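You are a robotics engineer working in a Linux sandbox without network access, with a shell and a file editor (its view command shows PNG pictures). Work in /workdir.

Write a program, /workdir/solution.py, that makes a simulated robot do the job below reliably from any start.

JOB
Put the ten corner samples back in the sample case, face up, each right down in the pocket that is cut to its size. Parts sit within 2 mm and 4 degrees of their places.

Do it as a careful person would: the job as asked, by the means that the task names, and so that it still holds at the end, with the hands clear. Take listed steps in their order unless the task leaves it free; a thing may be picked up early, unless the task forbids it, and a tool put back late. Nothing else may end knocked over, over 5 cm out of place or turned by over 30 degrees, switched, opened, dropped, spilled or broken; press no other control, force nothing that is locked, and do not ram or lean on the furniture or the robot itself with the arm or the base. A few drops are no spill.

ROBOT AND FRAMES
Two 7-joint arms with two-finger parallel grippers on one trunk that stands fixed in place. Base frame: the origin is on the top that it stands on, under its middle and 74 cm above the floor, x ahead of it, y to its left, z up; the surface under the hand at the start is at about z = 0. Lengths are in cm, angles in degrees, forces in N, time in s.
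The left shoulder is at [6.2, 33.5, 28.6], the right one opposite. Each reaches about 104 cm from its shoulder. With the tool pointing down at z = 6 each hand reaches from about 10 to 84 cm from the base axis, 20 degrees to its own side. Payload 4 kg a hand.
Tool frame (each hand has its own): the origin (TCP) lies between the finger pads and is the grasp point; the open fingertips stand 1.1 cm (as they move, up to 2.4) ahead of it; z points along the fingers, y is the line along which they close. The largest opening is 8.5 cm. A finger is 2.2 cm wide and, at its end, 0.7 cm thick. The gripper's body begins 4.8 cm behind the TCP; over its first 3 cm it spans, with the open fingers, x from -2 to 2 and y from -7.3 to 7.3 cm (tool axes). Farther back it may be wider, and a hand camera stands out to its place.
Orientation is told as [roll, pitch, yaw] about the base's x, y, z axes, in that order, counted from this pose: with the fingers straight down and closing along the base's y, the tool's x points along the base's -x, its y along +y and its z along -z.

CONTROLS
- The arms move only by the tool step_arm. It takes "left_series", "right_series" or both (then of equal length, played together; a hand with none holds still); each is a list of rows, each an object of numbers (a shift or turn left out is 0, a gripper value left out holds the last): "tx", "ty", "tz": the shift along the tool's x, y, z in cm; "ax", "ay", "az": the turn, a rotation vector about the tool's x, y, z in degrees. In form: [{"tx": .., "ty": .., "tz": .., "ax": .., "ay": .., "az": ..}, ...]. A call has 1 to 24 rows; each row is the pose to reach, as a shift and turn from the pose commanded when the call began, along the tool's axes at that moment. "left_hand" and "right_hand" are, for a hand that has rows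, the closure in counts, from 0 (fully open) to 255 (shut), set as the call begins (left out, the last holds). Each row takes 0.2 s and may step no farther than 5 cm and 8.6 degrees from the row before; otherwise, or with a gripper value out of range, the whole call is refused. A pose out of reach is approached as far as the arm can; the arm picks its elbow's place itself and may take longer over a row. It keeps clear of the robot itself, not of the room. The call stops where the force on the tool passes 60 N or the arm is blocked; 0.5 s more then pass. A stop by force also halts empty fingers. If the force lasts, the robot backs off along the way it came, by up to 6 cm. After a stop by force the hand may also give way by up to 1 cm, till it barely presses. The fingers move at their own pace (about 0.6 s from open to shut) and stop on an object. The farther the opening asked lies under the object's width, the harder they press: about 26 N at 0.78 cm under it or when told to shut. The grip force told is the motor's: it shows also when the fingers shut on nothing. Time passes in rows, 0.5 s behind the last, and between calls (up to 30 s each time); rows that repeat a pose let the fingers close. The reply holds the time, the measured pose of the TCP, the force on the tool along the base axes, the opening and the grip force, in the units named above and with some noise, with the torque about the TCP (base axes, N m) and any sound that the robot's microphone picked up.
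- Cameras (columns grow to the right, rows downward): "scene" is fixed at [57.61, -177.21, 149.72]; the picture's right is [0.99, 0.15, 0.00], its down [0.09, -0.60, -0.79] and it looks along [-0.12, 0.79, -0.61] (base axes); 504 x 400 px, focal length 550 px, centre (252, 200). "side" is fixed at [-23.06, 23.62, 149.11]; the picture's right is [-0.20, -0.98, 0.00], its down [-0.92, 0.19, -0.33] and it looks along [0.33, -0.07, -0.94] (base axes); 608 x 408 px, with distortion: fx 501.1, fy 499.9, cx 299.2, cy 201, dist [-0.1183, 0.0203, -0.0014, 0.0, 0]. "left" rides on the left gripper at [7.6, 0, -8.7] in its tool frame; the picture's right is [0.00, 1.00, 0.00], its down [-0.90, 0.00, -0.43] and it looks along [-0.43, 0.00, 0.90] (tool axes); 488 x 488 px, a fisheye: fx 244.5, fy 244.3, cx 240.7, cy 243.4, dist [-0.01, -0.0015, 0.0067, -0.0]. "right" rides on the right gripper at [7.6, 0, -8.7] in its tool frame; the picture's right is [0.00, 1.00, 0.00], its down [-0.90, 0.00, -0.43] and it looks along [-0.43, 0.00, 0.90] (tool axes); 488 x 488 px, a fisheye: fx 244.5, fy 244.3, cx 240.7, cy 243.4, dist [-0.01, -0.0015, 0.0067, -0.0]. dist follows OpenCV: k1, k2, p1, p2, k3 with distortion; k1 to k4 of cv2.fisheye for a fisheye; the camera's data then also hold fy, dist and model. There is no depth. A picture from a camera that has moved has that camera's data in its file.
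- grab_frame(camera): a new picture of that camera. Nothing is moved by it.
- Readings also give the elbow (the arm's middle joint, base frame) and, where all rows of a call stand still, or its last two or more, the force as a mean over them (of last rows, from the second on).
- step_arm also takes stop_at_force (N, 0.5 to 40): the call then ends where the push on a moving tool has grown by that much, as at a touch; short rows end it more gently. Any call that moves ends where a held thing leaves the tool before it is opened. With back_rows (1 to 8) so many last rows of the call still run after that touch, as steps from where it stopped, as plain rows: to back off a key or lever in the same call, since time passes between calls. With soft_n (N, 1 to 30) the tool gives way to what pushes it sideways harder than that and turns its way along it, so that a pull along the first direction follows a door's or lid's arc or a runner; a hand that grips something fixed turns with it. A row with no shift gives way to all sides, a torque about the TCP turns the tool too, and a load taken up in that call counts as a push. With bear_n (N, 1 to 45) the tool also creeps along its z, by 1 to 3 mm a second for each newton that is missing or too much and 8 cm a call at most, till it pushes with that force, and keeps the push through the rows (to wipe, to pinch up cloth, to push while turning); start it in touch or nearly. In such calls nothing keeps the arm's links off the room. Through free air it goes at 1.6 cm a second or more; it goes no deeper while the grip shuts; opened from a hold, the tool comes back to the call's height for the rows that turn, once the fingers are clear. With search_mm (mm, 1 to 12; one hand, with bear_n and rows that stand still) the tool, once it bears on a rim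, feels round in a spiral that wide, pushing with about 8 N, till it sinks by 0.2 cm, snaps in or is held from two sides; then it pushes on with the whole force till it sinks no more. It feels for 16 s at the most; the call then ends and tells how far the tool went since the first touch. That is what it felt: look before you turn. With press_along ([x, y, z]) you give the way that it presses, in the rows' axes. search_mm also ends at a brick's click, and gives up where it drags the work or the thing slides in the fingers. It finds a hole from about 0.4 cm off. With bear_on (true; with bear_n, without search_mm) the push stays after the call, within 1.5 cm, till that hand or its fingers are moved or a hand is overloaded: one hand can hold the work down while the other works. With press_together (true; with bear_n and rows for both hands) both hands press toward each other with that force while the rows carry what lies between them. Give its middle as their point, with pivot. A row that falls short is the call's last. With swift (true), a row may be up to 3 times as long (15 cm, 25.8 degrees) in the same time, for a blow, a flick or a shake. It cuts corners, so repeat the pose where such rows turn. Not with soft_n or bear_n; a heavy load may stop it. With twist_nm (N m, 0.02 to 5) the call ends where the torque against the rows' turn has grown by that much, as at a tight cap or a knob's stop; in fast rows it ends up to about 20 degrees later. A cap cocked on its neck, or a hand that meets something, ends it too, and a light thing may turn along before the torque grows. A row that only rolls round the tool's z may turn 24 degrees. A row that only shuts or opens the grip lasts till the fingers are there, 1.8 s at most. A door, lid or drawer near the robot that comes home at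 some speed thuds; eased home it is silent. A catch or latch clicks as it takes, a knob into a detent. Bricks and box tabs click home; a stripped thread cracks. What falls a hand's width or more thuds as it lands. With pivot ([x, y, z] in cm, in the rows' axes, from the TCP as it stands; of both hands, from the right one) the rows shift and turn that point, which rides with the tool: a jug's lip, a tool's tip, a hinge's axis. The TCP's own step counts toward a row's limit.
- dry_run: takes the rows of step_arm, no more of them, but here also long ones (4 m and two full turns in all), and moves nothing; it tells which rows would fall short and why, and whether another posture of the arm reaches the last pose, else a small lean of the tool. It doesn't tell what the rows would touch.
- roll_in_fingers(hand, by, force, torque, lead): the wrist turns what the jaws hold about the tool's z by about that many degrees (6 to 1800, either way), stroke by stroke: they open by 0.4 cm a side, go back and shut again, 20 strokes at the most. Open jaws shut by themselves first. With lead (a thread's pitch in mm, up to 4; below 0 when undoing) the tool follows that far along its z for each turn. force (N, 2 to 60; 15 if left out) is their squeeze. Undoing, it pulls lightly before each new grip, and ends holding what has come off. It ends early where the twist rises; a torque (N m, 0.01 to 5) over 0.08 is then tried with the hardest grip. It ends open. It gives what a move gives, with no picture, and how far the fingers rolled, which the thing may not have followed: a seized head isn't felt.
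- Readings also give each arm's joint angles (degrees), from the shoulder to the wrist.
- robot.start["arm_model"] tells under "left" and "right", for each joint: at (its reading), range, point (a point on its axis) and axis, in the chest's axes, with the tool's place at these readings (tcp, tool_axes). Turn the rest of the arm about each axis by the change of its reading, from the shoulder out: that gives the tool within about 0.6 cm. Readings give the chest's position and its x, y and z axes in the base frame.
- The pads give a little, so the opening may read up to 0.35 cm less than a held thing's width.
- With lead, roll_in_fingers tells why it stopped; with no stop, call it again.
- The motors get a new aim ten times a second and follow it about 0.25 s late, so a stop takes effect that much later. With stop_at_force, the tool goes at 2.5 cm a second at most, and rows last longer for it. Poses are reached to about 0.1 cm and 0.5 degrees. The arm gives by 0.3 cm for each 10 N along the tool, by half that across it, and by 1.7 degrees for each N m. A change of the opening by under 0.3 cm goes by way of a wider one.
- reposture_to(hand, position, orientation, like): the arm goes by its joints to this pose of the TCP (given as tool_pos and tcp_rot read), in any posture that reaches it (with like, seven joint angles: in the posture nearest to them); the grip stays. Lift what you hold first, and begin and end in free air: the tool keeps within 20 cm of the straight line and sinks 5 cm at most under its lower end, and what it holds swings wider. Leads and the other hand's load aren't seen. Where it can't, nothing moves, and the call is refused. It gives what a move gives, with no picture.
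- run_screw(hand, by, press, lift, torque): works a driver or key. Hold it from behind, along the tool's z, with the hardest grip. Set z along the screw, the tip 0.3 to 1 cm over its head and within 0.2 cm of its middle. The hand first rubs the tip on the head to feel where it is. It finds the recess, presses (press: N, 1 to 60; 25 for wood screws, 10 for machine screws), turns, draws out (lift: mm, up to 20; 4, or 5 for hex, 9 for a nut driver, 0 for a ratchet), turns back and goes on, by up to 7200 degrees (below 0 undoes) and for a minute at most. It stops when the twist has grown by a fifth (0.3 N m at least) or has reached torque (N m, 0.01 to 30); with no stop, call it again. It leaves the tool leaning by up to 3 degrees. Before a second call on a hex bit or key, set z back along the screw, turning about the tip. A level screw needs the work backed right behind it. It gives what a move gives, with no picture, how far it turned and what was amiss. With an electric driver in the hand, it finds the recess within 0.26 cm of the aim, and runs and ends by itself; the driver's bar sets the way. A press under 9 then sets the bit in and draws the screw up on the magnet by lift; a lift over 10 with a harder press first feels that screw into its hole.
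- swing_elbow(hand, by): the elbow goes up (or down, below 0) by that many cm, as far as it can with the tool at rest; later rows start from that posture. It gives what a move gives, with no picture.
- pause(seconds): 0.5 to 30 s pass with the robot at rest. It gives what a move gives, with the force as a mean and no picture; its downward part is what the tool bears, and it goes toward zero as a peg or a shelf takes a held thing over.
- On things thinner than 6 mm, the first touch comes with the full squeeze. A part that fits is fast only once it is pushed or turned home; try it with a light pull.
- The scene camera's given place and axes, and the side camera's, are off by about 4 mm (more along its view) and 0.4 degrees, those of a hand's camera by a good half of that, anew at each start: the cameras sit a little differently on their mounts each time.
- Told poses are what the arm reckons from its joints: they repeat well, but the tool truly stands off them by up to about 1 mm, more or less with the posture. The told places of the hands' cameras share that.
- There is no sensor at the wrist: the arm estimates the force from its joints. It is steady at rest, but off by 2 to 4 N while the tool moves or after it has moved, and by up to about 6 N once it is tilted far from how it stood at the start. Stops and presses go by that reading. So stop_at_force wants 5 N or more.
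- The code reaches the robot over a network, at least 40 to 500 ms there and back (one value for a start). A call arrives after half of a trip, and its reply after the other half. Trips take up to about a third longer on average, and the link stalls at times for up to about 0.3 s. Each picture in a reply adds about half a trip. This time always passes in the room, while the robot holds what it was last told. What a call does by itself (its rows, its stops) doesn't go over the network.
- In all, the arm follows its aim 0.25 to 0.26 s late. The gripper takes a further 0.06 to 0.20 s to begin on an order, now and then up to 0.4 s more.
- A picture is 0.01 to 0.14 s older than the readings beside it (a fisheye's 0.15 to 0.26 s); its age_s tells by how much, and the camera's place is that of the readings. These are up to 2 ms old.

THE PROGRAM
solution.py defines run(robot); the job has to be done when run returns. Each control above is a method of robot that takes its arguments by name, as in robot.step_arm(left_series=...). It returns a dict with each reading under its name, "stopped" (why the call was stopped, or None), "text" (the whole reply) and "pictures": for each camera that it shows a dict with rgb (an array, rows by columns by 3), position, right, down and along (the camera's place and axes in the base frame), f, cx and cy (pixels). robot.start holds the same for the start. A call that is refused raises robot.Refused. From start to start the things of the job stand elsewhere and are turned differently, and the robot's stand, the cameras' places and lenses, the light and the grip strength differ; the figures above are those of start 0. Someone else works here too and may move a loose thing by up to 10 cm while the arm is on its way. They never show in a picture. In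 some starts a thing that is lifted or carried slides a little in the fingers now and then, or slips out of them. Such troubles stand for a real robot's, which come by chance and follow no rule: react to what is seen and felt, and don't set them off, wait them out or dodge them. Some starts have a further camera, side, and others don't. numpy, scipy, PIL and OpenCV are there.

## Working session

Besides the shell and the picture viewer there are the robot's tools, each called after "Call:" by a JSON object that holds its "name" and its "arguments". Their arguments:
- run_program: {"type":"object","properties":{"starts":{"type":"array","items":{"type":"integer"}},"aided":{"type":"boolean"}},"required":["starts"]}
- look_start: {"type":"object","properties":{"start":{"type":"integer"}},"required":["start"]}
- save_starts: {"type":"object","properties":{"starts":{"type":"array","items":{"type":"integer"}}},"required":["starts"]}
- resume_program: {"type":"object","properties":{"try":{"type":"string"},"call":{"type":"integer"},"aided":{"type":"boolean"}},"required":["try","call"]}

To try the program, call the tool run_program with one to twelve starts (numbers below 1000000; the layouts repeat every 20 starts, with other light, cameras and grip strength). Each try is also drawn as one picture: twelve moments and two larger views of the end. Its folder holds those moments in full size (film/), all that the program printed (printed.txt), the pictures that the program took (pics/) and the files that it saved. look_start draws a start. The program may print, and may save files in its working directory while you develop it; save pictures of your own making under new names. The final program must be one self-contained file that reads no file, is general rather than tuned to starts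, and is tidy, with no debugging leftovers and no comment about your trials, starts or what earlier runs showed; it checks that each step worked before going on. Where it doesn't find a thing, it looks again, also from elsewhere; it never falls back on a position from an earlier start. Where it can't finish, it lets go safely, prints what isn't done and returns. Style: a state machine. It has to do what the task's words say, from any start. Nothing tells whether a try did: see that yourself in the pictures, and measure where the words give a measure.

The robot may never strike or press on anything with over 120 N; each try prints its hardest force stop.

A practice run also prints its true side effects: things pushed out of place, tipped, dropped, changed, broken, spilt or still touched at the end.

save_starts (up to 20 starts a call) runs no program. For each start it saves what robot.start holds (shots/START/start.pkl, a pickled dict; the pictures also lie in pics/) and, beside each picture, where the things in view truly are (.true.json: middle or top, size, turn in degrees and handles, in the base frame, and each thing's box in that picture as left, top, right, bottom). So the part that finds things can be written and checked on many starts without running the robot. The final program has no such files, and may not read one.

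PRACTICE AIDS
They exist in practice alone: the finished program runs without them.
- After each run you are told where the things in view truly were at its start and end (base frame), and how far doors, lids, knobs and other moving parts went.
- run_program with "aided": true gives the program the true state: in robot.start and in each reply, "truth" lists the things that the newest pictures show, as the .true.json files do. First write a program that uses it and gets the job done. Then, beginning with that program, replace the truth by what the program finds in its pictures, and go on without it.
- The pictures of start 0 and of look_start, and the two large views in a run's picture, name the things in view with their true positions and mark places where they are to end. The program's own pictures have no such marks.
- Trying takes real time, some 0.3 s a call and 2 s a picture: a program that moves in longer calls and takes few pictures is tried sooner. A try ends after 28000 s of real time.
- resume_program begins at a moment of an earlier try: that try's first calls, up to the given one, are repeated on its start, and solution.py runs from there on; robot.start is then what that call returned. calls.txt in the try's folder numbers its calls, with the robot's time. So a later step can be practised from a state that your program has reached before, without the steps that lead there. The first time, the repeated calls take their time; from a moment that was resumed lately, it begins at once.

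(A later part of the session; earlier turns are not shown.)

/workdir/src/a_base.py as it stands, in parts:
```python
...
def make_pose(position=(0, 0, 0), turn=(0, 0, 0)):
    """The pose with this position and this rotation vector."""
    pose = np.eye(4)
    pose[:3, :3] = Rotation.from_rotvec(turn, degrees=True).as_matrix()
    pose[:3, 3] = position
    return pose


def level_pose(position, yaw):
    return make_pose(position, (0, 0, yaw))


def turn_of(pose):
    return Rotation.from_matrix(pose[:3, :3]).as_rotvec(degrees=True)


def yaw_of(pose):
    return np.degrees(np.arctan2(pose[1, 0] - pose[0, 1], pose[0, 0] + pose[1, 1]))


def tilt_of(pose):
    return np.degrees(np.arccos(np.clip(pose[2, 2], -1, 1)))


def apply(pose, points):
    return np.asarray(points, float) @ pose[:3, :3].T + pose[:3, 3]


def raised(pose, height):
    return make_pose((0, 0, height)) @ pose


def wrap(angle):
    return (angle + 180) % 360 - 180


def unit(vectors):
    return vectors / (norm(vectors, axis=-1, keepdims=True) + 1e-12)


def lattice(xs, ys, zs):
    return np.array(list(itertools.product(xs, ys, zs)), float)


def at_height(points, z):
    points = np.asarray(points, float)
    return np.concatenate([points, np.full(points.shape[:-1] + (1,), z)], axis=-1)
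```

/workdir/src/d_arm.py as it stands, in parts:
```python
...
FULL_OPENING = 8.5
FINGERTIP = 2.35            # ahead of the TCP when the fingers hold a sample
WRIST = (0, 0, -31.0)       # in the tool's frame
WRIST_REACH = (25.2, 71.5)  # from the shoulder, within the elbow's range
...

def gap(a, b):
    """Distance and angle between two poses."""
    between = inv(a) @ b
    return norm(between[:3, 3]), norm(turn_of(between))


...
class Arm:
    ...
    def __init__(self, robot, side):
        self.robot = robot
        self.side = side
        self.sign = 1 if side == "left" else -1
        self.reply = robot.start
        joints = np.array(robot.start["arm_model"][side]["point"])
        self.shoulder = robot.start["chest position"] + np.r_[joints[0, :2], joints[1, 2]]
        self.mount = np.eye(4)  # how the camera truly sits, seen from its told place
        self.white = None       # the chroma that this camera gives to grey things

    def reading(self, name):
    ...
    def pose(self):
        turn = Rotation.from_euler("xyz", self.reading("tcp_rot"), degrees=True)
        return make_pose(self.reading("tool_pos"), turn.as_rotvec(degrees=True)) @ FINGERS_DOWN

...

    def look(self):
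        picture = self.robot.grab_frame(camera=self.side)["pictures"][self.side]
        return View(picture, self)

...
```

```bash
cd /workdir && grep -h False runs/006*/log.txt; cat > src/b_view.py <<'EOF'
# ---------------------------------------------------------------------------- the things

BOARD_TOP = 0.9
BOARD_HALF = (16.5, 44.0)
CASE_HALF = (14.2, 17.2)
LINING_HALF = (13.4, 16.4)
POCKET_FLOOR = 1.9
POCKET_RIM = 2.4
CASE_TOP = 2.6
POCKET_PLAY = 0.06  # on each side
POCKET_WALL = 1.5   # from one sample to the next

# Mouldings, as (part of the width from the outer side, height).
CUSHION = ((0, 1.4), (.12, 1.66), (.3, 1.9), (.5, 2.0), (.7, 1.9), (.88, 1.66), (1, 1.4))
REEDED = ((0, 1.55), (.07, 1.72), (.17, 1.8), (.33, 1.6), (.5, 1.8), (.67, 1.6), (.83, 1.8),
          (.93, 1.72), (1, 1.55))
FLAT = ((0, 1.6), (.06, 1.7), (.94, 1.7), (1, 1.6))
BEVEL = ((0, 2.0), (.07, 2.1), (.2, 2.08), (.55, 1.72), (1, 1.4))
OGEE = ((0, 1.82), (.1, 2.03), (.22, 2.08), (.5, 1.75), (.78, 1.55), (.9, 1.62), (1, 1.45))


def corner_outline(length, width, margin=0.0):
    low, high, inner = -margin, length + margin, width + margin
    return np.array([(low, low), (high, low), (high, inner), (inner, inner), (inner, high), (low, high)])


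def box_outline(half):
    return np.array([(-1, -1), (1, -1), (1, 1), (-1, 1)]) * half


class Sample(namedtuple("Sample", "name length width moulding")):
    """A corner sample. Its frame is under its outer corner, with the legs along x and y."""

    @property
    def height(self):
        return max(z for _, z in self.moulding)

    @property
    def middle(self):
        return np.array([self.length / 3, self.length / 3, self.height / 2])

    def outline(self, margin=0.0):
        return corner_outline(self.length, self.width, margin)

    def section(self):
        """A leg's cross section, from the outer foot over the face to the inner foot."""
        return np.array([(0, 0), *self.moulding, (1, 0)]) * (self.width, 1)

    def legs(self):
        """The corner points of each leg."""
        leg = np.array([(x, y, z) for y, z in self.section() for x in (y, self.length)])
        return leg, leg[:, [1, 0, 2]]


SHORT_ROW = (Sample("red", 7.2, 2.8, CUSHION), Sample("white", 7.2, 2.45, REEDED),
             Sample("blue", 7.2, 2.1, FLAT), Sample("green", 7.2, 1.75, BEVEL),
             Sample("cherry", 7.2, 1.4, OGEE))
LONG_ROW = (Sample("gilt", 8.8, 3.0, OGEE), Sample("walnut", 8.8, 2.65, CUSHION),
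            Sample("black", 8.8, 2.3, BEVEL), Sample("oak", 8.8, 1.95, FLAT),
            Sample("silver", 8.8, 1.6, REEDED))
SAMPLES = [sample for pair in zip(SHORT_ROW, LONG_ROW) for sample in pair]  # the leaflet's order


def row_seats(row, x):
    seats, y = {}, 15.22
    for sample in row:
        seats[sample] = level_pose((x, y, POCKET_FLOOR), -135)
        y -= (sample.width + POCKET_WALL) * np.sqrt(2)
    return seats


# Each sample's place in the case's frame, which is on the table under the case's middle.
SEATS = {**row_seats(SHORT_ROW, -6.79), **row_seats(LONG_ROW, 5.61)}

# ---------------------------------------------------------------------------- pictures

# What things look like beside the work board: the mean and the spread of their tones.
TONES = {
    "board": ((0.00, 0.00, 0.00), (0.25, 0.025, 0.035)),
    "table": ((-0.10, -0.07, 0.09), (0.22, 0.03, 0.035)),
    "lining": ((-0.85, 0.38, 0.14), (0.25, 0.05, 0.05)),
    "pocket": ((-0.10, 0.02, -0.08), (0.30, 0.03, 0.04)),
    "raw wood": ((-0.10, 0.10, -0.19), (0.35, 0.05, 0.06)),
    "red": ((-0.50, 0.74, 0.06), (0.25, 0.16, 0.05)),
    "white": ((0.20, -0.04, 0.09), (0.15, 0.025, 0.03)),
    "blue": ((-0.60, -0.33, 0.51), (0.30, 0.10, 0.13)),
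    "green": ((-0.50, -0.45, -0.21), (0.30, 0.10, 0.10)),
    "cherry": ((-0.55, 0.52, -0.36), (0.30, 0.10, 0.10)),
    "gilt": ((-0.30, 0.19, -0.72), (0.35, 0.07, 0.14)),
    "walnut": ((-0.65, 0.23, -0.08), (0.25, 0.07, 0.07)),
    "black": ((-0.95, -0.03, 0.10), (0.28, 0.04, 0.05)),
    "oak": ((-0.35, 0.23, -0.36), (0.25, 0.04, 0.05)),
    "silver": ((-0.05, -0.04, 0.12), (0.30, 0.03, 0.035)),
}
SCAN_STEP = 0.5  # pixels

# Edges that a picture shows: points of a model, where they were seen, and the way across.
Edges = namedtuple("Edges", "view points pixels normals")


def tone_of(rgb):
    """Brightness, red against green and blue against green, all logarithmic."""
    red, green, blue = np.moveaxis(np.log(rgb + 8.0), -1, 0)
    return np.stack([(red + green + blue) / 3, red - green, blue - green], axis=-1)


def blur(image, sigma):
    return cv2.GaussianBlur(np.asarray(image, np.float32), (0, 0), sigma)


def read(image, pixels):
    """The image's values at an array of pixels; 0 outside it."""
    flat = pixels.reshape(-1, pixels.shape[-2], 2).astype(np.float32)
    values = cv2.remap(image, flat, None, cv2.INTER_LINEAR)
    return values.reshape(pixels.shape[:-1] + image.shape[2:])


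def fill(image, polygon, value):
    cv2.fillPoly(image, [np.round(polygon * 16).astype(np.int32)], float(value), shift=4)


def likeness(tone, name, ignore=()):
    """The chance that each of these tones belongs to the named thing."""
    def density(thing):
        mean, spread = np.array(TONES[thing], np.float32)
        return (1 + np.square((tone - mean) / spread).sum(-1) / 6) ** -4.5 / spread.prod()

    return density(name) / (sum(density(thing) for thing in TONES if thing not in ignore) + 1.0)


class View:
    """A picture from a hand's fisheye camera."""

    def __init__(self, picture, arm):
        self.picture = picture
        self.arm = arm
        axes = Rotation.from_matrix(np.c_[picture["right"], picture["down"], picture["along"]])
        self.told = make_pose(picture["position"], axes.as_rotvec(degrees=True))
        self.rgb = np.asarray(picture["rgb"], np.float32)
        self.clear = self.past_the_gripper(arm.pose, arm.opening)
        self.tone = tone_of(blur(self.rgb, 0.8))
        self.tone -= np.r_[np.percentile(self.tone[self.clear > 0, 0], 70), arm.tint]

    @property
    def camera(self):
        return self.told @ self.arm.mount

    def project(self, points, camera=None):
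        picture = self.picture
        local = apply(inv(self.camera if camera is None else camera), points)
        radius = norm(local[..., :2], axis=-1) + 1e-9
        angle = np.arctan2(radius, local[..., 2])
        bent = angle * np.polyval([*picture["dist"][::-1], 1], angle ** 2)
        return (local[..., :2] * (bent / radius)[..., None] * (picture["f"], picture["fy"])
                + (picture["cx"], picture["cy"]))

    def cover(self, pose, solids):
        """An image that is 1 where these convex solids, put at this pose, appear."""
        image = np.zeros(self.rgb.shape[:2], np.float32)
        for solid in solids:
            pixels = self.project(apply(pose, solid)).astype(np.float32)
            fill(image, cv2.convexHull(pixels)[:, 0], 1)
        return image

    def past_the_gripper(self, tool, opening):
        """An image that is 1 where neither the gripper nor the lens's rim is in the way."""
        half, tip = opening / 2, fingertip(opening)
        solids = [lattice((-2, 3.8), np.linspace(-7, 7, 9), (-6.2, -9))]
        for side in (-1, 1):
            solids.append(lattice((-1.1, 1.2), side * (half + np.array([-0.1, 1.0])), (tip + 0.1, tip - 4)))
            solids.append(lattice((-1.5, 2), side * (half + np.array([0.1, 2.5, 7])), (tip - 3.6, -8)))
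        rows, columns = np.indices(self.rgb.shape[:2])
        inside = np.hypot(rows - self.picture["cy"], columns - self.picture["cx"]) < self.picture["f"]
        return inside * (1 - self.cover(tool, solids))

    def scan(self, points, along, outward, reach):
        """Lines of pixels across edges, running outward: their middles, ways and pixels."""
        middles = self.project(points)
        tangents = unit(self.project(points + 0.01 * along) - middles)
        normals = tangents[:, ::-1] * (1, -1)
        normals *= np.sign(((self.project(points + 0.01 * outward) - middles) * normals).sum(1))[:, None]
        offsets = np.arange(-reach, reach + 0.01, SCAN_STEP)
        lines = (middles[:, None, None] + offsets[:, None, None] * normals[:, None, None]
                 + np.arange(-2, 3)[:, None] * tangents[:, None, None])
        return middles, normals, lines


class Plan:
    """A picture redrawn as from straight above, for what lies at one height near a place."""

    def __init__(self, view, centre, half, cell, height):
        self.cell = cell
        steps = np.arange(-half, half + cell / 2, cell)
        self.places = np.stack(np.meshgrid(steps, steps), axis=-1) + centre[:2]
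        pixels = view.project(at_height(self.places, height))
        self.seen = read(view.clear, pixels) > 0.99
        self.tone = read(view.tone, pixels)
        self.pixels = pixels

    def stencil(self, outline, radius):
        """A small image, reaching this far from its middle, that is 1 inside the outline."""
        middle = int(radius / self.cell)
        image = np.zeros((3 * (2 * middle + 1),) * 2, np.float32)
        fill(image, 3 * (outline[:, :2] / self.cell + middle) + 1, 1)
        return cv2.resize(image, None, fx=1 / 3, fy=1 / 3, interpolation=cv2.INTER_AREA)

    @staticmethod
    def match(image, stencil):
        return cv2.filter2D(np.asarray(image, np.float32), -1, stencil, borderType=cv2.BORDER_CONSTANT)


def peaks(curves, reach):
    """Each curve's highest value within reach of its middle, and its offset in pixels."""
    middle, span = curves.shape[1] // 2, int(reach / SCAN_STEP)
    best = middle - span + curves[:, middle - span:middle + span + 1].argmax(1)
    before, top, after = (curves[np.arange(len(curves)), best + k] for k in (-1, 0, 1))
    is_peak = (top > before) & (top > after)
    between = 0.5 * (before - after) / np.minimum(before - 2 * top + after, -1e-9)
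    return top * is_peak, (best - middle + between * is_peak) * SCAN_STEP


def misfit(edges, pose, mount=None):
    """How many pixels each edge is off if its model is at this pose."""
    return np.concatenate([
        ((view.project(apply(pose, points), None if mount is None else view.told @ mount) - pixels)
         * normals).sum(1) for view, points, pixels, normals in edges])


def soften(errors, scale):
    """Errors in units of scale, with the large ones weighing little."""
    return np.sign(errors) * np.sqrt(np.log1p(np.square(errors / scale)))


class Belief:
    """An expected pose, and how far the true one may be off along and about a frame's axes."""

    def __init__(self, pose, spread, frame):
        self.pose, self.spread, self.frame = pose, np.array(spread, float), frame

    def at(self, change):
        step = change * self.spread
        return self.frame @ make_pose(step[:3], step[3:]) @ inv(self.frame) @ self.pose

    def fit(self, edges, change, scale):
        """The change, in units of the spread, that best explains these edges."""
        def errors(trial):
            return np.r_[soften(misfit(edges, self.at(trial)), scale), trial]

        return least_squares(errors, change, max_nfev=15).x


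# ---------------------------------------------------------------------------- seeing the case


def spot_case(view):
    """The case's rough pose in this picture, and how well it matches (up to 1)."""
    plan = Plan(view, view.camera[:3, 3], 60, 0.4, POCKET_RIM)
    lining = (2 * likeness(plan.tone, "lining") - 1) * plan.seen

    def best_at(yaw):
        turn = level_pose((0, 0, 0), yaw)

        def stencil(outline, pose=np.eye(4)):
            return plan.stencil(apply(turn @ pose, at_height(outline, 0)), 25)

        pockets = sum(stencil(sample.outline(), seat) for sample, seat in SEATS.items())
        cloth = stencil(box_outline(LINING_HALF)) - pockets
        rest = stencil(box_outline(np.add(CASE_HALF, 1.5))) - cloth
        scores = plan.match(lining, (cloth / cloth.sum() - rest / rest.sum()) / 2)
        return scores.max(), yaw, plan.places.reshape(-1, 2)[scores.argmax()]

    _, yaw, _ = max(best_at(yaw) for yaw in range(-180, 180, 6))
    score, yaw, place = max(best_at(yaw + more) for more in range(-3, 4))
    return level_pose((*place, 0), yaw), score


def outline_points(outline, spacing):
    """Points along an anticlockwise outline, off its corners, with the ways along and out."""
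    points, ways = [], []
    for start, end in zip(outline, np.roll(outline, -1, axis=0)):
        length, way = norm(end - start), unit(end - start)
        for distance in np.linspace(0.4, length - 0.4, max(3, int(length / spacing))):
            points.append(start + distance * way)
            ways.append(way)
    along = at_height(ways, 0)
    return at_height(points, 0), along, np.cross(along, (0, 0, 1))


def pocket_edges(view, case, empty, reach, hidden=0):
    """The borders between the lining and the pale floors of the empty pockets."""
    outlines = [apply(SEATS[sample], at_height(sample.outline(POCKET_PLAY), 0))[:, :2] for sample in empty]
    points, along, outward = map(np.concatenate, zip(*(outline_points(o, 0.6) for o in outlines)))
    wall_shows = ((points - (inv(case) @ view.camera)[:3, 3]) * outward).sum(1) > 0
    points[:, 2] = np.where(wall_shows, POCKET_FLOOR, POCKET_RIM)
    turn = case[:3, :3].T
    middles, normals, lines = view.scan(apply(case, points), along @ turn, outward @ turn, reach + 3)
    rgb = read(view.rgb, lines).mean(2) * np.exp(-np.insert(view.arm.tint, 1, 0))
    pale = rgb @ MIX
    drop, offsets = peaks(-gaussian_filter1d(pale, 1.5, axis=1, order=1), reach)
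    found = (drop > 0.008 * rgb.mean((1, 2))) & (read(view.clear * (1 - hidden), lines).min((1, 2)) > 0.99)
    pixels = middles + offsets[:, None] * normals
    return Edges(view, points[found], pixels[found], normals[found])


def fit_case(view, rough, empty, hidden=0):
    """The case's exact pose in this picture, and the number of edge points that agree."""
    belief = Belief(rough, (0.5, 0.5, 0.05, 0.08, 0.08, 1.5), raised(rough, POCKET_RIM))
    change = np.zeros(6)
    for reach, scale in ((7, 2.0), (3.5, 1.0), (2, 0.4)):
        edges = [pocket_edges(view, belief.at(change), empty, reach, hidden)]
        change = belief.fit(edges, change, scale)
    return belief.at(change), int((abs(misfit(edges, belief.at(change))) < 1).sum())


def fit_mount(views, cases):
    """How the camera truly sits, from its pictures of the empty case, and the case's pose."""
    edges = [pocket_edges(view, case, SAMPLES, 2) for view, case in zip(views, cases)]

    def unpack(x):
        return level_pose((x[6], x[7], 0), x[8]), make_pose(x[:3], x[3:6])

    def errors(x):
        return np.r_[misfit(edges, *unpack(x)), x[:6] / 0.4]

    guess = np.r_[np.zeros(6), cases[0][:2, 3], yaw_of(cases[0])]
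    return unpack(least_squares(errors, guess, loss="soft_l1", f_scale=0.4).x)


EOF
cat >> src/d_arm.py <<'EOF'
EOF
python3 - <<'EOF'
s=open('/workdir/src/d_arm.py').read()
s=s.replace("        self.white = None       # the chroma that this camera gives to grey things\n","        self.tint = np.array([0.06, -0.14])  # the work board's colour in this camera\n")
s=s.replace("def gap(a, b):",'''def fingertip(opening):
    """How far the fingertips stand ahead of the TCP."""
    return np.interp(opening, (1.5, 3, 5, 7, FULL_OPENING), (2.4, 2.33, 2.05, 1.6, 1.1))


def gap(a, b):''').replace("FINGERTIP = 2.35            # ahead of the TCP when the fingers hold a sample\n","")
open('/workdir/src/d_arm.py','w').write(s)
EOF
cat > off.py <<'EOF'
import pickle,glob,os,sys,time
for f in sorted(glob.glob('/workdir/src/*.py')): exec(compile(open(f).read(),f,'exec'))
np.set_printoptions(precision=2,suppress=True,linewidth=160)
class FA:
    def __init__(s): s.mount=np.eye(4); s.tint=np.array([.06,-.14])
def mkview(s,arm):
    arm.pose=s['pose'];arm.opening=s['width'];return View(s['pic'],arm)
BY={s.name:s for s in SAMPLES}
def tile(ims,n):
    ims=list(ims)+[np.zeros_like(ims[0])]*(-len(ims)%n)
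    return np.vstack([np.hstack(ims[i:i+n]) for i in range(0,len(ims),n)])
def save(name,im): cv2.imwrite('/workdir/v/'+name+'.png',np.clip(im,0,255).astype(np.uint8)[...,::-1])
EOF
cat > t1.py <<'EOF'
exec(open('off.py').read())
for MIX in ((0,1/3.,0),(-.35,1,-.45),(-.45,1,-.6)):
  print(MIX); allr=[]
  for f in sorted(glob.glob('runs/00[56]*/shots.pkl')):
    S=pickle.load(open(f,'rb'))
    for side in('left','right'):
        a=FA();V=[mkview(s,a) for s in S if s['tag']=='cal' and s['side']==side]
        t=time.time();c,sc=spot_case(V[0]);t=time.time()-t
        F=[fit_case(v,c,SAMPLES) for v in V]
        case,a.mount=fit_mount(V,[f[0] for f in F])
        F=[fit_case(v,case,SAMPLES) for v in V]
        case,a.mount=fit_mount(V,[f[0] for f in F])
        F=[fit_case(v,case,SAMPLES) for v in V]
        E=[pocket_edges(v,f[0],SAMPLES,2) for v,f in zip(V,F)]
        r=np.concatenate([misfit([e],f[0]) for e,f in zip(E,F)]);z=np.concatenate([e.points[:,2] for e in E])
        # single-pocket fits against the all-pocket fit
        d=[]
        for v,ff in zip(V,F):
            for s in SAMPLES:
                m=apply(ff[0]@SEATS[s],s.middle)
                if norm(m[:2]-v.camera[:2,3])<10:
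                    p,n=fit_case(v,ff[0],[s]); d.append([norm((apply(p@SEATS[s],s.middle)-m)[:2])*10,abs(yaw_of(p)-yaw_of(ff[0]))])
        row=np.r_[(case[:2,3]-S[0]['truth']['sample case']['centre'][:2])*10,yaw_of(case),np.median(r[z>2]),np.median(r[z<2]),np.median(abs(r)),np.mean([gap(f[0],case)[0]*10 for f in F]),np.mean(d,0)]
        allr.append(row)
        if MIX[0]==-.35: print(f[5:16],side[0],round(float(sc),2),round(t,1),[f[1] for f in F],row,a.mount[:3,3])
  print('mean',np.mean(allr,0),'std',np.std(allr,0))
EOF
python3 t1.py
```

```text
(0, 0.3333333333333333, 0)
mean [-0.24 -0.11  0.68 -0.04  0.02  0.11  0.14  0.36  0.07] std [0.75 0.54 1.2  0.04 0.03 0.02 0.05 0.18 0.01]
(-0.35, 1, -0.45)
005_start1/ l 0.54 0.3 [473, 463, 463] [ 0.6  -0.91  2.38 -0.12 -0.08  0.12  0.21  0.08  0.05] [ 0.05 -0.03 -0.26]
005_start1/ r 0.48 0.4 [452, 453, 465] [ 0.37 -0.57 -0.35 -0.29 -0.14  0.21  0.19  0.15  0.07] [ 0.06 -0.33 -0.25]
005_start16 l 0.6 0.4 [463, 453, 453] [-1.23  0.15 -0.09 -0.17 -0.11  0.16  0.14  0.11  0.06] [ 0.1  -0.08 -0.17]
005_start16 r 0.58 0.4 [463, 457, 461] [-0.54  0.28  0.41 -0.13 -0.08  0.15  0.16  0.11  0.07] [ 0.18  0.1  -0.21]
006_start20 l 0.62 0.3 [459, 460, 458] [ 0.36  0.99  0.75 -0.1  -0.06  0.11  0.2   0.08  0.05] [0.02 0.15 0.08]
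006_start20 r 0.62 0.4 [453, 456, 468] [ 0.04  0.09 -0.61 -0.27 -0.12  0.2   0.22  0.11  0.08] [0.24 0.29 0.37]
006_start24 l 0.59 0.4 [470, 457, 460] [ 1.34  0.14  1.41 -0.28 -0.12  0.2   0.16  0.15  0.06] [-0.19  0.   -0.04]
006_start24 r 0.65 0.4 [456, 454, 466] [ 0.23 -0.63 -0.64 -0.31 -0.15  0.23  0.21  0.18  0.07] [-0.05  0.07  0.21]
006_start28 l 0.62 0.4 [472, 456, 463] [-0.07  0.24  4.23 -0.08 -0.06  0.11  0.12  0.08  0.04] [-0.18  0.13  0.1 ]
006_start28 r 0.63 0.4 [460, 454, 465] [ 0.33 -0.62  0.24 -0.08 -0.05  0.13  0.13  0.08  0.06] [ 0.04 -0.    0.27]
006_start33 l 0.56 0.4 [481, 462, 462] [-1.35 -0.35  2.09 -0.18 -0.09  0.15  0.24  0.11  0.05] [-0.17  0.19 -0.47]
006_start33 r 0.61 0.4 [467, 462, 467] [-0.21  0.99 -0.45 -0.18 -0.11  0.17  0.24  0.09  0.06] [ 0.14  0.03 -0.02]
006_start39 l 0.56 0.4 [478, 461, 466] [-0.58 -0.01  1.52 -0.24 -0.12  0.18  0.07  0.11  0.05] [ 0.06  0.1  -0.31]
006_start39 r 0.58 0.4 [463, 463, 469] [-0.33  0.15 -0.94 -0.23 -0.12  0.17  0.17  0.11  0.05] [ 0.24 -0.   -0.14]
006_start45 l 0.58 0.4 [474, 456, 460] [-0.27 -0.51  0.06 -0.19 -0.11  0.16  0.09  0.11  0.06] [-0.19 -0.04 -0.34]
006_start45 r 0.59 0.4 [458, 453, 475] [-1.18 -0.78  1.07 -0.07 -0.05  0.11  0.13  0.08  0.04] [-0.26 -0.18 -0.39]
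006_start53 l 0.61 0.3 [465, 452, 464] [-1.63 -0.38  0.19 -0.05 -0.03  0.09  0.07  0.08  0.03] [-0.1   0.07  0.35]
006_start53 r 0.59 0.3 [462, 456, 474] [-0.78 -0.68  1.33 -0.15 -0.09  0.14  0.08  0.08  0.05] [0.1  0.15 0.1 ]
006_start6/ l 0.65 0.4 [462, 459, 463] [-0.78  0.43  0.26 -0.11 -0.08  0.14  0.11  0.1   0.07] [ 0.02 -0.03  0.18]
006_start6/ r 0.57 0.3 [466, 461, 479] [ 0.71  0.17  0.77 -0.13 -0.07  0.15  0.11  0.11  0.06] [ 0.04  0.08 -0.39]
mean [-0.25 -0.09  0.68 -0.17 -0.09  0.15  0.15  0.11  0.06] std [0.75 0.54 1.21 0.08 0.03 0.04 0.05 0.03 0.01]
(-0.45, 1, -0.6)
mean [-0.35  0.02  0.43 -1.15 -0.09  0.26  0.24  0.66  0.11] std [0.75 0.54 1.01 0.05 0.01 0.03 0.04 0.07 0.02]
```

```bash
cd /workdir && python3 - <<'EOF'
s=open('/workdir/src/b_view.py').read()
s=s.replace("    pale = rgb @ MIX\n","    pale = rgb @ (-0.35, 1, -0.45)  # about 0 on the lining, lit or shaded\n")
s=s.replace("        return np.r_[misfit(edges, *unpack(x)), x[:6] / 0.4]","        return np.r_[0.2 * soften(misfit(edges, *unpack(x)), 1.0), x[:6] / 0.25]")
s=s.replace('least_squares(errors, guess, loss="soft_l1", f_scale=0.4)','least_squares(errors, guess)')
open('/workdir/src/b_view.py','w').write(s)
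EOF
cat >> off.py <<'EOF'
def board_tint(V,case):
    P=apply(case,lattice(np.linspace(-15,15,16),[-21,-20,-19,19,20,21],[BOARD_TOP]));T=[]
    for v in V:
        px=v.project(P);T.append(tone_of(read(v.rgb,px))[read(v.clear,px)>.99,1:])
    return np.median(np.concatenate(T),0)
def load(f):
    S=pickle.load(open(f,'rb'));A={}
    c=f+'.cal'
    if os.path.exists(c):
        for side,(m,t) in pickle.load(open(c,'rb')).items(): A[side]=FA();A[side].mount=m;A[side].tint=t
        return S,A
    for side in('left','right'):
        a=A[side]=FA();V=[mkview(s,a) for s in S if s['tag']=='cal' and s['side']==side]
        case,sc=spot_case(V[0])
        for _ in range(2): case,a.mount=fit_mount(V,[fit_case(v,case,SAMPLES)[0] for v in V])
        a.tint=board_tint(V,case); print(f,side,case[:2,3],round(yaw_of(case),2),a.mount[:3,3],turn_of(a.mount),a.tint)
    pickle.dump({k:(a.mount,a.tint) for k,a in A.items()},open(c,'wb'))
    return S,A
EOF
cat > t2.py <<'EOF'
exec(open('off.py').read())
ims=[]
for f in sorted(glob.glob('runs/00[56]*/shots.pkl')):
    S,A=load(f)
    for s in S:
        if s['tag']=='silver' and len(ims)<100:
            v=mkview(s,A[s['side']]);p=Plan(v,np.array(s['truth']['silver']['centre']),8,.08,s['truth']['silver']['centre'][2]+.7)
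            ims.append(read(v.rgb,p.pixels)*(.5+.5*p.seen[...,None]))
    c=np.array(s['truth']['silver']['centre'])
    s=min([s for s in S if s['tag']=='survey'],key=lambda s:norm(s['pic']['position']-c))
    v=mkview(s,A[s['side']]);p=Plan(v,c,8,.08,c[2]+.7);ims.append(read(v.rgb,p.pixels)*(.5+.5*p.seen[...,None]))
save('a',tile(ims,9))
EOF
python3 t2.py | cut -c6- | awk 'NR<=8'
```

```text
005_start1/shots.pkl left [37.56 -8.1 ] -0.14 [ 0.22 -0.02 -0.25] [0.01 0.1  0.  ] [ 0.12 -0.22]
005_start1/shots.pkl right [37.54 -8.06] -0.17 [ 0.04 -0.3  -0.24] [0.09 0.02 0.01] [ 0.12 -0.27]
005_start16/shots.pkl left [ 37.38 -17.98] -0.07 [ 0.11 -0.1  -0.17] [0.09 0.07 0.02] [ 0.06 -0.17]
005_start16/shots.pkl right [ 37.45 -17.97] 0.04 [ 0.17  0.08 -0.21] [ 0.04  0.03 -0.01] [ 0.07 -0.2 ]
006_start20/shots.pkl left [37.54  2.1 ] 0.06 [0.07 0.14 0.08] [-0.02  0.04  0.  ] [ 0.09 -0.18]
006_start20/shots.pkl right [37.51  2.01] -0.1 [0.2  0.2  0.33] [0.05 0.05 0.02] [ 0.04 -0.18]
006_start24/shots.pkl left [37.63 -7.99] -0.15 [-0.07 -0.01 -0.05] [ 0.    0.03 -0.  ] [ 0.06 -0.18]
006_start24/shots.pkl right [37.52 -8.06] -0.16 [-0.05  0.05  0.19] [0.01 0.01 0.02] [ 0.07 -0.17]
```

View /workdir/v/a.png

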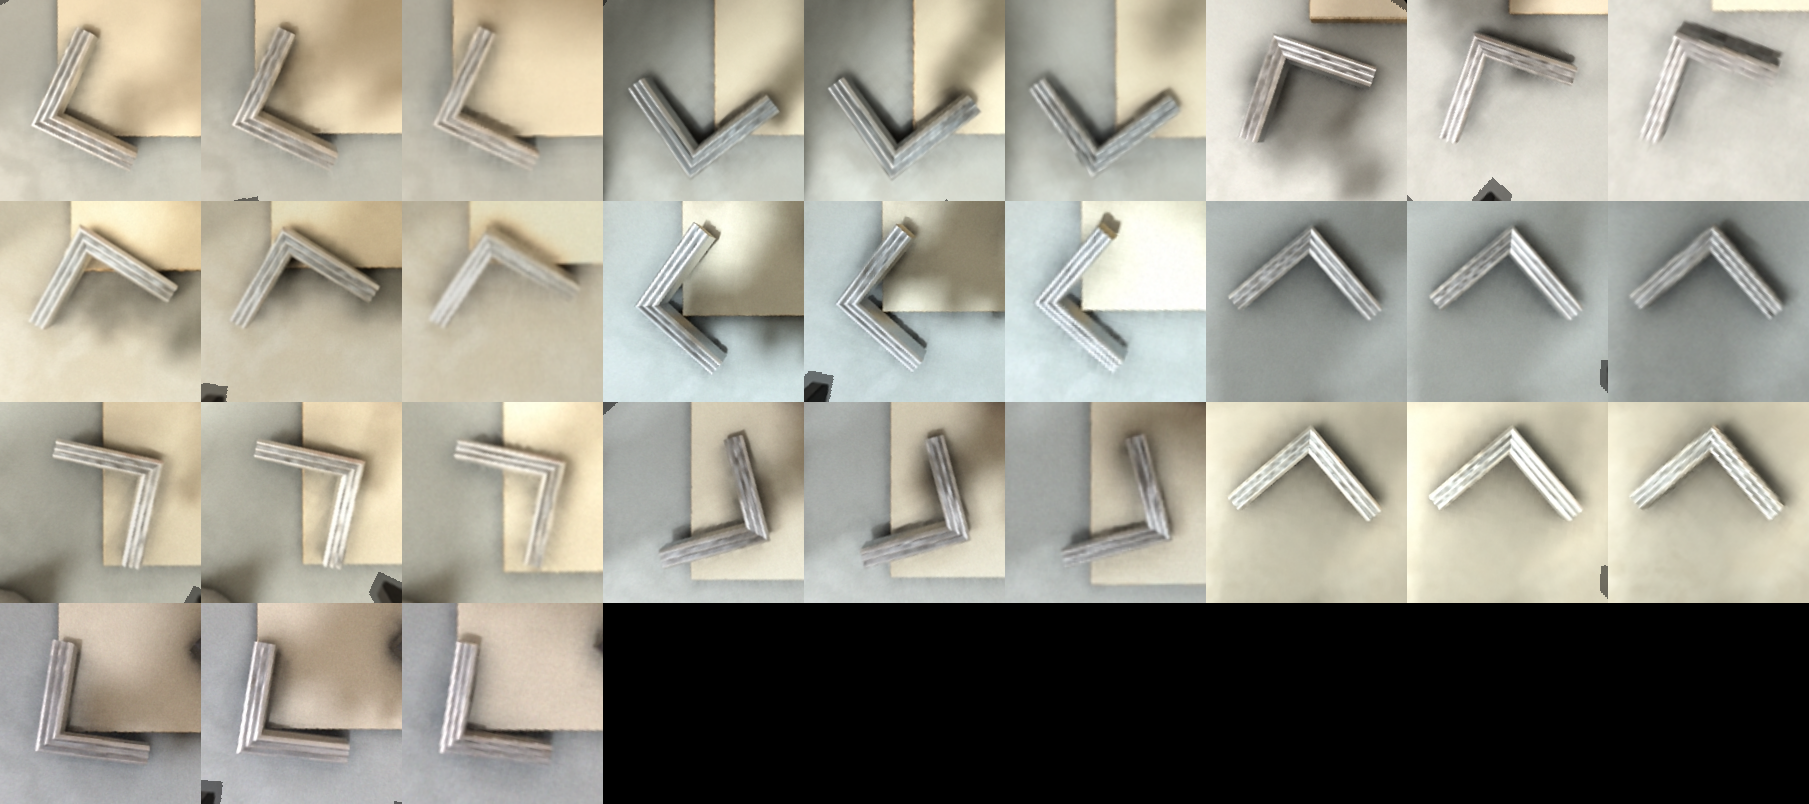

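```bash
cd /workdir && python3 - <<'EOF'
s=open('/workdir/src/b_view.py').read()
s=s.replace('''    def __init__(self, picture, arm):
        self.picture''','''    def __init__(self, picture, arm, board=None):
        self.picture''')
s=s.replace('''        self.tone -= np.r_[np.percentile(self.tone[self.clear > 0, 0], 70), arm.tint]
''','''        self.cast = self.board_tone(board)
        self.tone -= self.cast
''')
s=s.replace('''    def scan(self, points''','''    def board_tone(self, board):
        """The work board's tone in this picture, judged by the board and the table around it."""
        if board is None:
            return np.r_[np.percentile(self.tone[self.clear > 0, 0], 70), 0.07, -0.17]
        steps = np.arange(-20, 20.0)
        places = lattice(steps, steps, [0]) + self.camera[:3, 3] * (1, 1, 0)
        pixels = self.project(places)
        local = apply(inv(board), places)[:, :2]
        on_board = (abs(local) < BOARD_HALF).all(1)
        tones = read(self.tone, pixels) - np.outer(~on_board, TONES["table"][0])
        plain = (read(self.clear, pixels) > 0.99) & (abs(local) > np.add(CASE_HALF, 2)).any(1)
        if plain.sum() < 30:
            return self.board_tone(None)
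        return np.r_[np.percentile(tones[plain, 0], 60), np.median(tones[plain, 1:], axis=0)]

    def scan(self, points''')
s=s.replace("np.exp(-np.insert(view.arm.tint, 1, 0))","np.exp([-view.cast[1], 0, -view.cast[2]])")
open('/workdir/src/b_view.py','w').write(s)
s=open('/workdir/src/d_arm.py').read()
s=s.replace("        self.tint = np.array([0.06, -0.14])  # the work board's colour in this camera\n","")
s=s.replace("def look(self):","def look(self, board):").replace("View(picture, self)","View(picture, self, board)")
open('/workdir/src/d_arm.py','w').write(s)
s=open('/workdir/off.py').read()
s=s.replace("return View(s['pic'],arm)","return View(s['pic'],arm,level_pose((*s['truth']['cream work board']['centre'][:2],0),0))")
s+='''
def tpose(s,n):
    t=s['truth'][n];L=t['size'][0]
    return level_pose(t['centre'],t['yaw'])@make_pose((-L/2,-L/2,-BY[n].height/2))
def perr(s,n,p):
    t=s['truth'][n];L=t['size'][0]
    return np.r_[apply(p,(L/2,L/2,BY[n].height/2))-t['centre'],wrap(np.degrees(np.arctan2(p[1,0],p[0,0]))-t['yaw']),tilt_of(p)-t['tilt']]
def crop(v,sm,p,k=2,half=80,E=None):
    c=v.project(apply(p,(sm.length/2.3,sm.length/2.3,1)));M=np.array([[k,0,k*(half-c[0])],[0,k,k*(half-c[1])]])
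    im=cv2.warpAffine(v.rgb*(.6+.4*v.clear[...,None]),M,(int(2*half*k),)*2,flags=cv2.INTER_CUBIC)
    for q in v.project(apply(p,outline_in(v,sm,p)[0])): cv2.circle(im,tuple(np.round(M@[*q,1]).astype(int)),1,(0,255,255),-1)
    if E is not None:
        for q in E.pixels: cv2.circle(im,tuple(np.round(M@[*q,1]).astype(int)),0,(255,0,255),-1)
    return im
'''
open('/workdir/off.py','w').write(s)
EOF
cat > src/c_part.py <<'EOF'
# ---------------------------------------------------------------------------- seeing the samples

Sighting = namedtuple("Sighting", "score pose")


def leaflet_solids(margin=0.0):
    """The leaflet, which leans back behind the board, in slices in the board's frame."""
    cuts = np.linspace(-21 - margin, 21 + margin, 8)
    return [np.array([(x, y, z) for x, z in ((17.3, 0), (24, 13.3), (30.7, 26.5), (36.6, 0)) for y in ends])
            for ends in zip(cuts, cuts[1:])]


def paint(view, sample):
    """An image of how much each pixel looks like the sample's finish, from 0 to 1."""
    if sample not in view.paints:
        if sample.moulding is REEDED:
            view.paints[sample] = reeded_paint(view, sample)
        else:
            view.paints[sample] = likeness(view.tone, sample.name, ignore=["silver"]) * view.clear
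    return view.paints[sample]


def reeded_paint(view, sample):
    """The reeded samples are as grey as the table: they are told from it by their stripes."""
    brightness = tone_of(view.rgb)[..., 0]
    ripple = abs(blur(brightness, 0.9) - blur(brightness, 1.8))
    grain = np.median(ripple[view.clear > 0])
    striped = np.clip(2 * blur(np.clip((ripple - 1.5 * grain) / (2 * grain + 0.006), 0, 1), 1.5) - 0.2, 0, 1)
    grey = np.exp(-0.5 * np.square((view.tone[..., 1:] - TONES[sample.name][0][1:]) / 0.06).sum(-1))
    bright = np.clip(4 * (blur(view.tone[..., 0], 1.5) + 1.0), 0, 1)
    chance = striped * grey * bright
    if sample.name == "white":
        chance = np.maximum(0.8 * chance, likeness(view.tone, "white", ignore=["silver"]))
    return (chance * view.clear).astype(np.float32)


def spot_sample(view, sample, board, centre, half, height=2.0):
    """The likeliest level poses of the sample near a place in this picture, the best first."""
    plan = Plan(view, centre, half + 8, 0.25, height)
    shown = view.clear * (1 - view.cover(board, leaflet_solids()))
    seen, chance = read(shown, plan.pixels), read(blur(paint(view, sample) * shown, 0.8), plan.pixels)
    poses = [level_pose((0, 0, height), yaw) @ make_pose(-sample.middle) for yaw in range(0, 360, 8)]
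    scores = []
    for pose in poses:
        inside, near, far = (plan.stencil(apply(pose, at_height(sample.outline(margin), 0)), 9)
                             for margin in (0, 0.5, 1.3))
        ring = (far - near) / (far - near).sum()
        around = plan.match(chance + 0.3 * (1 - seen), ring)
        scores.append(plan.match(chance, inside / inside.sum()) - 1.3 * around)
    best, which = np.max(scores, axis=0), np.argmax(scores, axis=0)
    best[norm(plan.places - centre[:2], axis=-1) > half] = -1
    sightings = []
    for _ in range(3):
        at = np.unravel_index(best.argmax(), best.shape)
        sightings.append(Sighting(best[at], make_pose((*plan.places[at], 0)) @ poses[which[at]]))
        best[norm(plan.places - plan.places[at], axis=-1) < 6] = -1
    return sightings


def outline_in(view, sample, pose):
    """Points on the outline of the sample's finish as the camera sees it, with the ways along and out."""
    section, face = sample.section(), np.array(sample.moulding) * (sample.width, 1)
    rows = []
    for axes in ([0, 1, 2], [1, 0, 2]):
        eye = (inv(pose) @ view.camera)[axes, 3]
        bearing = np.arctan2(section[:, 0] - eye[1], eye[2] - section[:, 1])
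        leg = []
        for index, out in ((bearing.argmin(), -1), (bearing.argmax(), 1)):
            y, z = section[index]
            leg += [((x, y, z), (1, 0, 0), (0, out, 0)) for x in np.arange(y + 0.35, sample.length - 0.25, 0.4)]
        for y in np.linspace(0.25, sample.width - 0.25, 8):
            before, z, after = np.interp(y + np.array([-0.25, 0, 0.25]), *face.T)
            leg.append(((sample.length, y, (before + 2 * z + after) / 4), (0, 0.5, after - before), (1, 0, 0)))
        rows.append(np.array(leg)[..., axes])
    points, along, outward = np.concatenate(rows).transpose(1, 0, 2)
    turn = pose[:3, :3].T
    return points, along @ turn, outward @ turn


def outline_scan(view, sample, pose, reach):
    """Across the expected outline: how much each offset looks like the sample's edge."""
    points, along, outward = outline_in(view, sample, pose)
    middles, normals, lines = view.scan(apply(pose, points), along, outward, reach + 4)
    probes = middles[:, None] + np.array([-3, 0, 3, 5])[:, None] * normals[:, None]
    shows = ((read(view.clear, probes).min(1) > 0.99)
             & (read(view.cover(pose, sample.legs()), probes)[:, -1] < 0.5))
    chance = read(paint(view, sample), lines[shows]).mean(2)
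    rgb = read(view.rgb, lines[shows]).mean(2)
    change = gaussian_filter1d(rgb, 1.5, axis=1, order=1) / (gaussian_filter1d(rgb, 8, axis=1) + 15)
    shade = change.mean(-1, keepdims=True)
    sharpness = norm(shade + 2.5 * (change - shade), axis=-1)
    ending = -gaussian_filter1d(chance, 5, axis=1, order=1) * 12.5
    merit = np.tanh(sharpness / 0.06) * (0.25 + np.clip(ending, 0, 1)) + 0.5 * ending
    return Edges(view, points[shows], middles[shows], normals[shows]), merit, sharpness


def search_pose(views, sample, belief, change, reach, rng):
    """Try many poses around the present one, and close in on the one whose outline fits best."""
    edges, merits, _ = zip(*(outline_scan(view, sample, belief.at(change), reach) for view in views))
    merit = np.concatenate(merits)
    slopes = np.array([misfit(edges, belief.at(change + 0.01 * axis)) for axis in np.eye(6)]) * 100
    spread = inv(np.eye(6) + slopes @ slopes.T / len(merit) * (2.5 / reach) ** 2)
    step = np.zeros(6)
    for smoothing in (0.6, 0.45, 0.3, 0.2, 0.15, 0.1, 0.1):
        table = gaussian_filter1d(merit, smoothing * reach, axis=1)
        trials = rng.multivariate_normal(step, spread, 1500)
        columns = np.rint(trials @ slopes / SCAN_STEP + merit.shape[1] // 2).astype(int)
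        scores = table[np.arange(len(table)), columns.clip(0, merit.shape[1] - 1)].mean(1)
        best = trials[np.argsort(scores - 0.003 * np.square(change + trials).sum(1))[-75:]]
        step, spread = best.mean(0), 1.5 * np.cov(best.T)
    return change + step


def fit_sample(views, sample, belief):
    """The sample's exact pose in these pictures, scored by the share of its outline that is seen."""
    rng = np.random.default_rng(0)
    change = np.zeros(6)
    for reach in (16, 7):
        change = search_pose(views, sample, belief, change, reach, rng)
    for reach, scale in ((3, 1.5), (2, 0.8)):
        edges, total = [], 0
        for view in views:
            expected, merit, sharpness = outline_scan(view, sample, belief.at(change), reach + 4)
            strength, offsets = peaks(sharpness, reach)
            found = (strength > 0.015) & (peaks(merit, reach + 2)[0] > 0.2)
            pixels = expected.pixels + offsets[:, None] * expected.normals
            edges.append(Edges(view, expected.points[found], pixels[found], expected.normals[found]))
            total += max(len(found), 40)
        change = belief.fit(edges, change, scale)
    pose = belief.at(change)
    return Sighting((abs(misfit(edges, pose)) < 1.2).sum() / total, pose)


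def lying_near(sample, pose):
    return Belief(pose, (0.5, 0.5, 0.6, 7, 7, 5), pose @ make_pose(sample.middle))


EOF
sed -i 's/^        self.cast = self.board_tone(board)/        self.paints = {}\n&/' src/b_view.py
cat > t3.py <<'EOF'
exec(open('off.py').read())
import collections
R=collections.defaultdict(list)
for f in sorted(glob.glob('runs/00[56]*/shots.pkl')):
    S,A=load(f);SS=[s for s in S if s['tag']=='survey'];V=[mkview(s,A[s['side']]) for s in SS]
    board=level_pose((*S[0]['truth']['cream work board']['centre'][:2],0),0)
    t=time.time()
    for sm in SAMPLES:
        good=[0];bad=[(0,None)]
        for s,v in zip(SS,V):
            for g in spot_sample(v,sm,board,v.camera[:3,3],28):
                e=perr(s,sm.name,g.pose)
                if norm(e[:2])<2 and abs(e[3])<20: good.append(g.score)
                elif norm(e[:2])>9 : bad.append((g.score,min(s['truth'],key=lambda n:norm(apply(g.pose,sm.middle)-s['truth'][n]['centre']))[:6]+str(apply(g.pose,sm.middle)[:2].round())))
        R[sm.name].append((max(good),*max(bad,key=lambda b:b[0])))
print(time.time()-t)
for n,r in R.items(): print(n,np.array([x[0] for x in r]),'\n   ',np.array([x[1] for x in r]),max(r,key=lambda x:x[1])[2])
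EOF
python3 t3.py
```

```text
23.219428777694702
red [0.91 0.9  0.86 0.84 0.86 0.92 0.9  0.94 0.89 0.92] 
    [0.01 0.01 0.01 0.01 0.01 0.01 0.01 0.   0.01 0.  ] cherry[ 22. -45.]
gilt [0.92 0.9  0.85 0.86 0.92 0.92 0.86 0.91 0.84 0.93] 
    [0. 0. 0. 0. 0. 0. 0. 0. 0. 0.] walnut[43. 23.]
white [0.69 0.76 0.76 0.76 0.7  0.79 0.72 0.78 0.78 0.78] 
    [0.34 0.26 0.4  0.26 0.36 0.43 0.33 0.35 0.27 0.42] silver[10. 13.]
walnut [0.87 0.87 0.8  0.87 0.84 0.87 0.83 0.84 0.88 0.9 ] 
    [0.2  0.33 0.3  0.18 0.24 0.26 0.22 0.23 0.19 0.2 ] cherry[ 10. -46.]
blue [0.94 0.92 0.96 0.96 0.93 0.94 0.95 0.95 0.94 0.76] 
    [0.   0.07 0.   0.01 0.   0.   0.02 0.   0.   0.  ] red[2. 1.]
black [0.88 0.89 0.63 0.92 0.86 0.89 0.55 0.87 0.89 0.86] 
    [0.31 0.43 0.38 0.3  0.37 0.37 0.34 0.36 0.34 0.31] cherry[  9. -38.]
green [0.89 0.92 0.91 0.97 0.93 0.94 0.88 0.86 0.94 0.97] 
    [0.01 0.   0.01 0.01 0.01 0.   0.01 0.01 0.01 0.  ] gilt[ 29. -28.]
oak [0.8  0.82 0.83 0.82 0.78 0.82 0.82 0.82 0.8  0.74] 
    [0.12 0.16 0.11 0.06 0.2  0.09 0.18 0.1  0.22 0.11] red[34. 11.]
cherry [0.8  0.65 0.73 0.76 0.67 0.85 0.76 0.83 0.86 0.82] 
    [0.03 0.05 0.05 0.05 0.12 0.05 0.08 0.08 0.07 0.02] walnut[42. 21.]
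silver [0.73 0.58 0.67 0.6  0.73 0.76 0.65 0.67 0.46 0.66] 
    [0.65 0.6  0.66 0.65 0.62 0.68 0.62 0.57 0.59 0.63] black[33. 34.]
```

```bash
cd /workdir && cat > t4.py <<'EOF'
exec(open('off.py').read())
import collections
R=collections.defaultdict(list);ims=[]
for f in sorted(glob.glob('runs/00[56]*/shots.pkl')):
    S,A=load(f)
    board=level_pose((*S[0]['truth']['cream work board']['centre'][:2],0),0)
    t=time.time()
    for sm in SAMPLES:
        SS=[s for s in S if s['tag']==sm.name];V=[mkview(s,A[s['side']]) for s in SS]
        if norm(np.subtract(SS[0]['truth'][sm.name]['centre'],SS[1]['truth'][sm.name]['centre']))>.2: continue
        g=spot_sample(V[0],sm,board,np.array(SS[0]['truth'][sm.name]['centre']),10)[0]
        r=fit_sample(V,sm,lying_near(sm,g.pose))
        e=perr(SS[0],sm.name,r.pose);R[sm.name].append(np.r_[e,g.score,r.score])
        if norm(e[:3])>.25 or abs(e[4])>2.5 or r.score<.6:
            print(f[5:16],sm.name,e,round(float(g.score),2),round(r.score,2),SS[0]['truth'][sm.name]['tilt']); ims+=[crop(v,sm,r.pose,1.4) for v in V]
print(time.time()-t)
for n,r in R.items(): r=np.array(r);print(n.ljust(7),r.mean(0),r.std(0),r[:,5:].min(0))
if ims: save('a',tile(ims[:24],8))
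EOF
python3 t4.py
```

```text
005_start1/ cherry [ 0.46 -0.06 -0.05 -2.46 15.46] 0.75 0.66 0
005_start1/ silver [-0.04 -0.07 -0.38 -1.89 27.02] 0.75 0.51 0
006_start20 red [ 0.01  0.16 -0.33 -1.44  5.15] 0.75 0.68 0
006_start20 black [   6.54   -0.12   -0.42 -174.34   20.1 ] 0.62 0.38 0
006_start20 silver [-0.25  0.17  0.13  0.62 13.31] 0.71 0.51 0
006_start28 silver [ 0.   -0.05 -0.71 -1.99 -6.25] 0.7 0.48 14
006_start33 silver [-0.4   0.01  0.87  0.33  8.9 ] 0.82 0.47 0
006_start39 black [ 0.09 -1.54 -0.54 -0.68  2.79] 0.6 0.4 13
006_start39 silver [-0.21  0.02 -0.26  0.2   6.37] 0.8 0.68 0
006_start45 silver [-0.01 -0.05 -0.17  0.39  2.91] 0.64 0.63 0
006_start53 silver [-0.12 -0.06  0.71  1.51 15.24] 0.43 0.45 0
006_start6/ silver [-0.16  0.16 -0.12 -3.42 16.1 ] 0.69 0.55 7
4.668531179428101
red     [-0.04  0.02 -0.05 -0.07  1.2   0.84  0.8 ] [0.09 0.07 0.1  0.51 1.35 0.04 0.06] [0.75 0.68]
gilt    [ 0.   -0.   -0.15 -0.08  0.81  0.83  0.93] [0.05 0.02 0.05 0.25 0.32 0.07 0.06] [0.74 0.82]
white   [-0.    0.02 -0.05 -0.2   0.72  0.75  0.91] [0.06 0.05 0.05 0.32 0.39 0.06 0.04] [0.6  0.85]
walnut  [-0.02  0.02 -0.02  0.19  0.72  0.83  0.88] [0.09 0.05 0.02 0.17 0.45 0.02 0.04] [0.79 0.81]
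blue    [ 0.01  0.01 -0.09 -0.1   0.62  0.95  0.92] [0.05 0.05 0.04 0.33 0.35 0.02 0.08] [0.92 0.76]
black   [  0.63  -0.18  -0.13 -17.34   2.69   0.75   0.66] [ 1.97  0.46  0.18 52.33  5.85  0.08  0.14] [0.6  0.38]
green   [-0.03  0.02 -0.07 -0.11  0.59  0.93  0.83] [0.12 0.08 0.06 0.36 1.23 0.05 0.07] [0.83 0.72]
oak     [ 0.01 -0.   -0.11 -0.17  0.85  0.79  0.9 ] [0.06 0.07 0.03 0.25 0.48 0.03 0.06] [0.72 0.79]
cherry  [ 0.04  0.01 -0.1  -0.15  1.81  0.76  0.85] [0.15 0.06 0.09 0.85 4.76 0.1  0.09] [0.55 0.66]
silver  [-0.11  0.03 -0.   -0.52  8.47  0.68  0.55] [0.15 0.08 0.45 1.41 9.22 0.11 0.08] [0.43 0.45]
```

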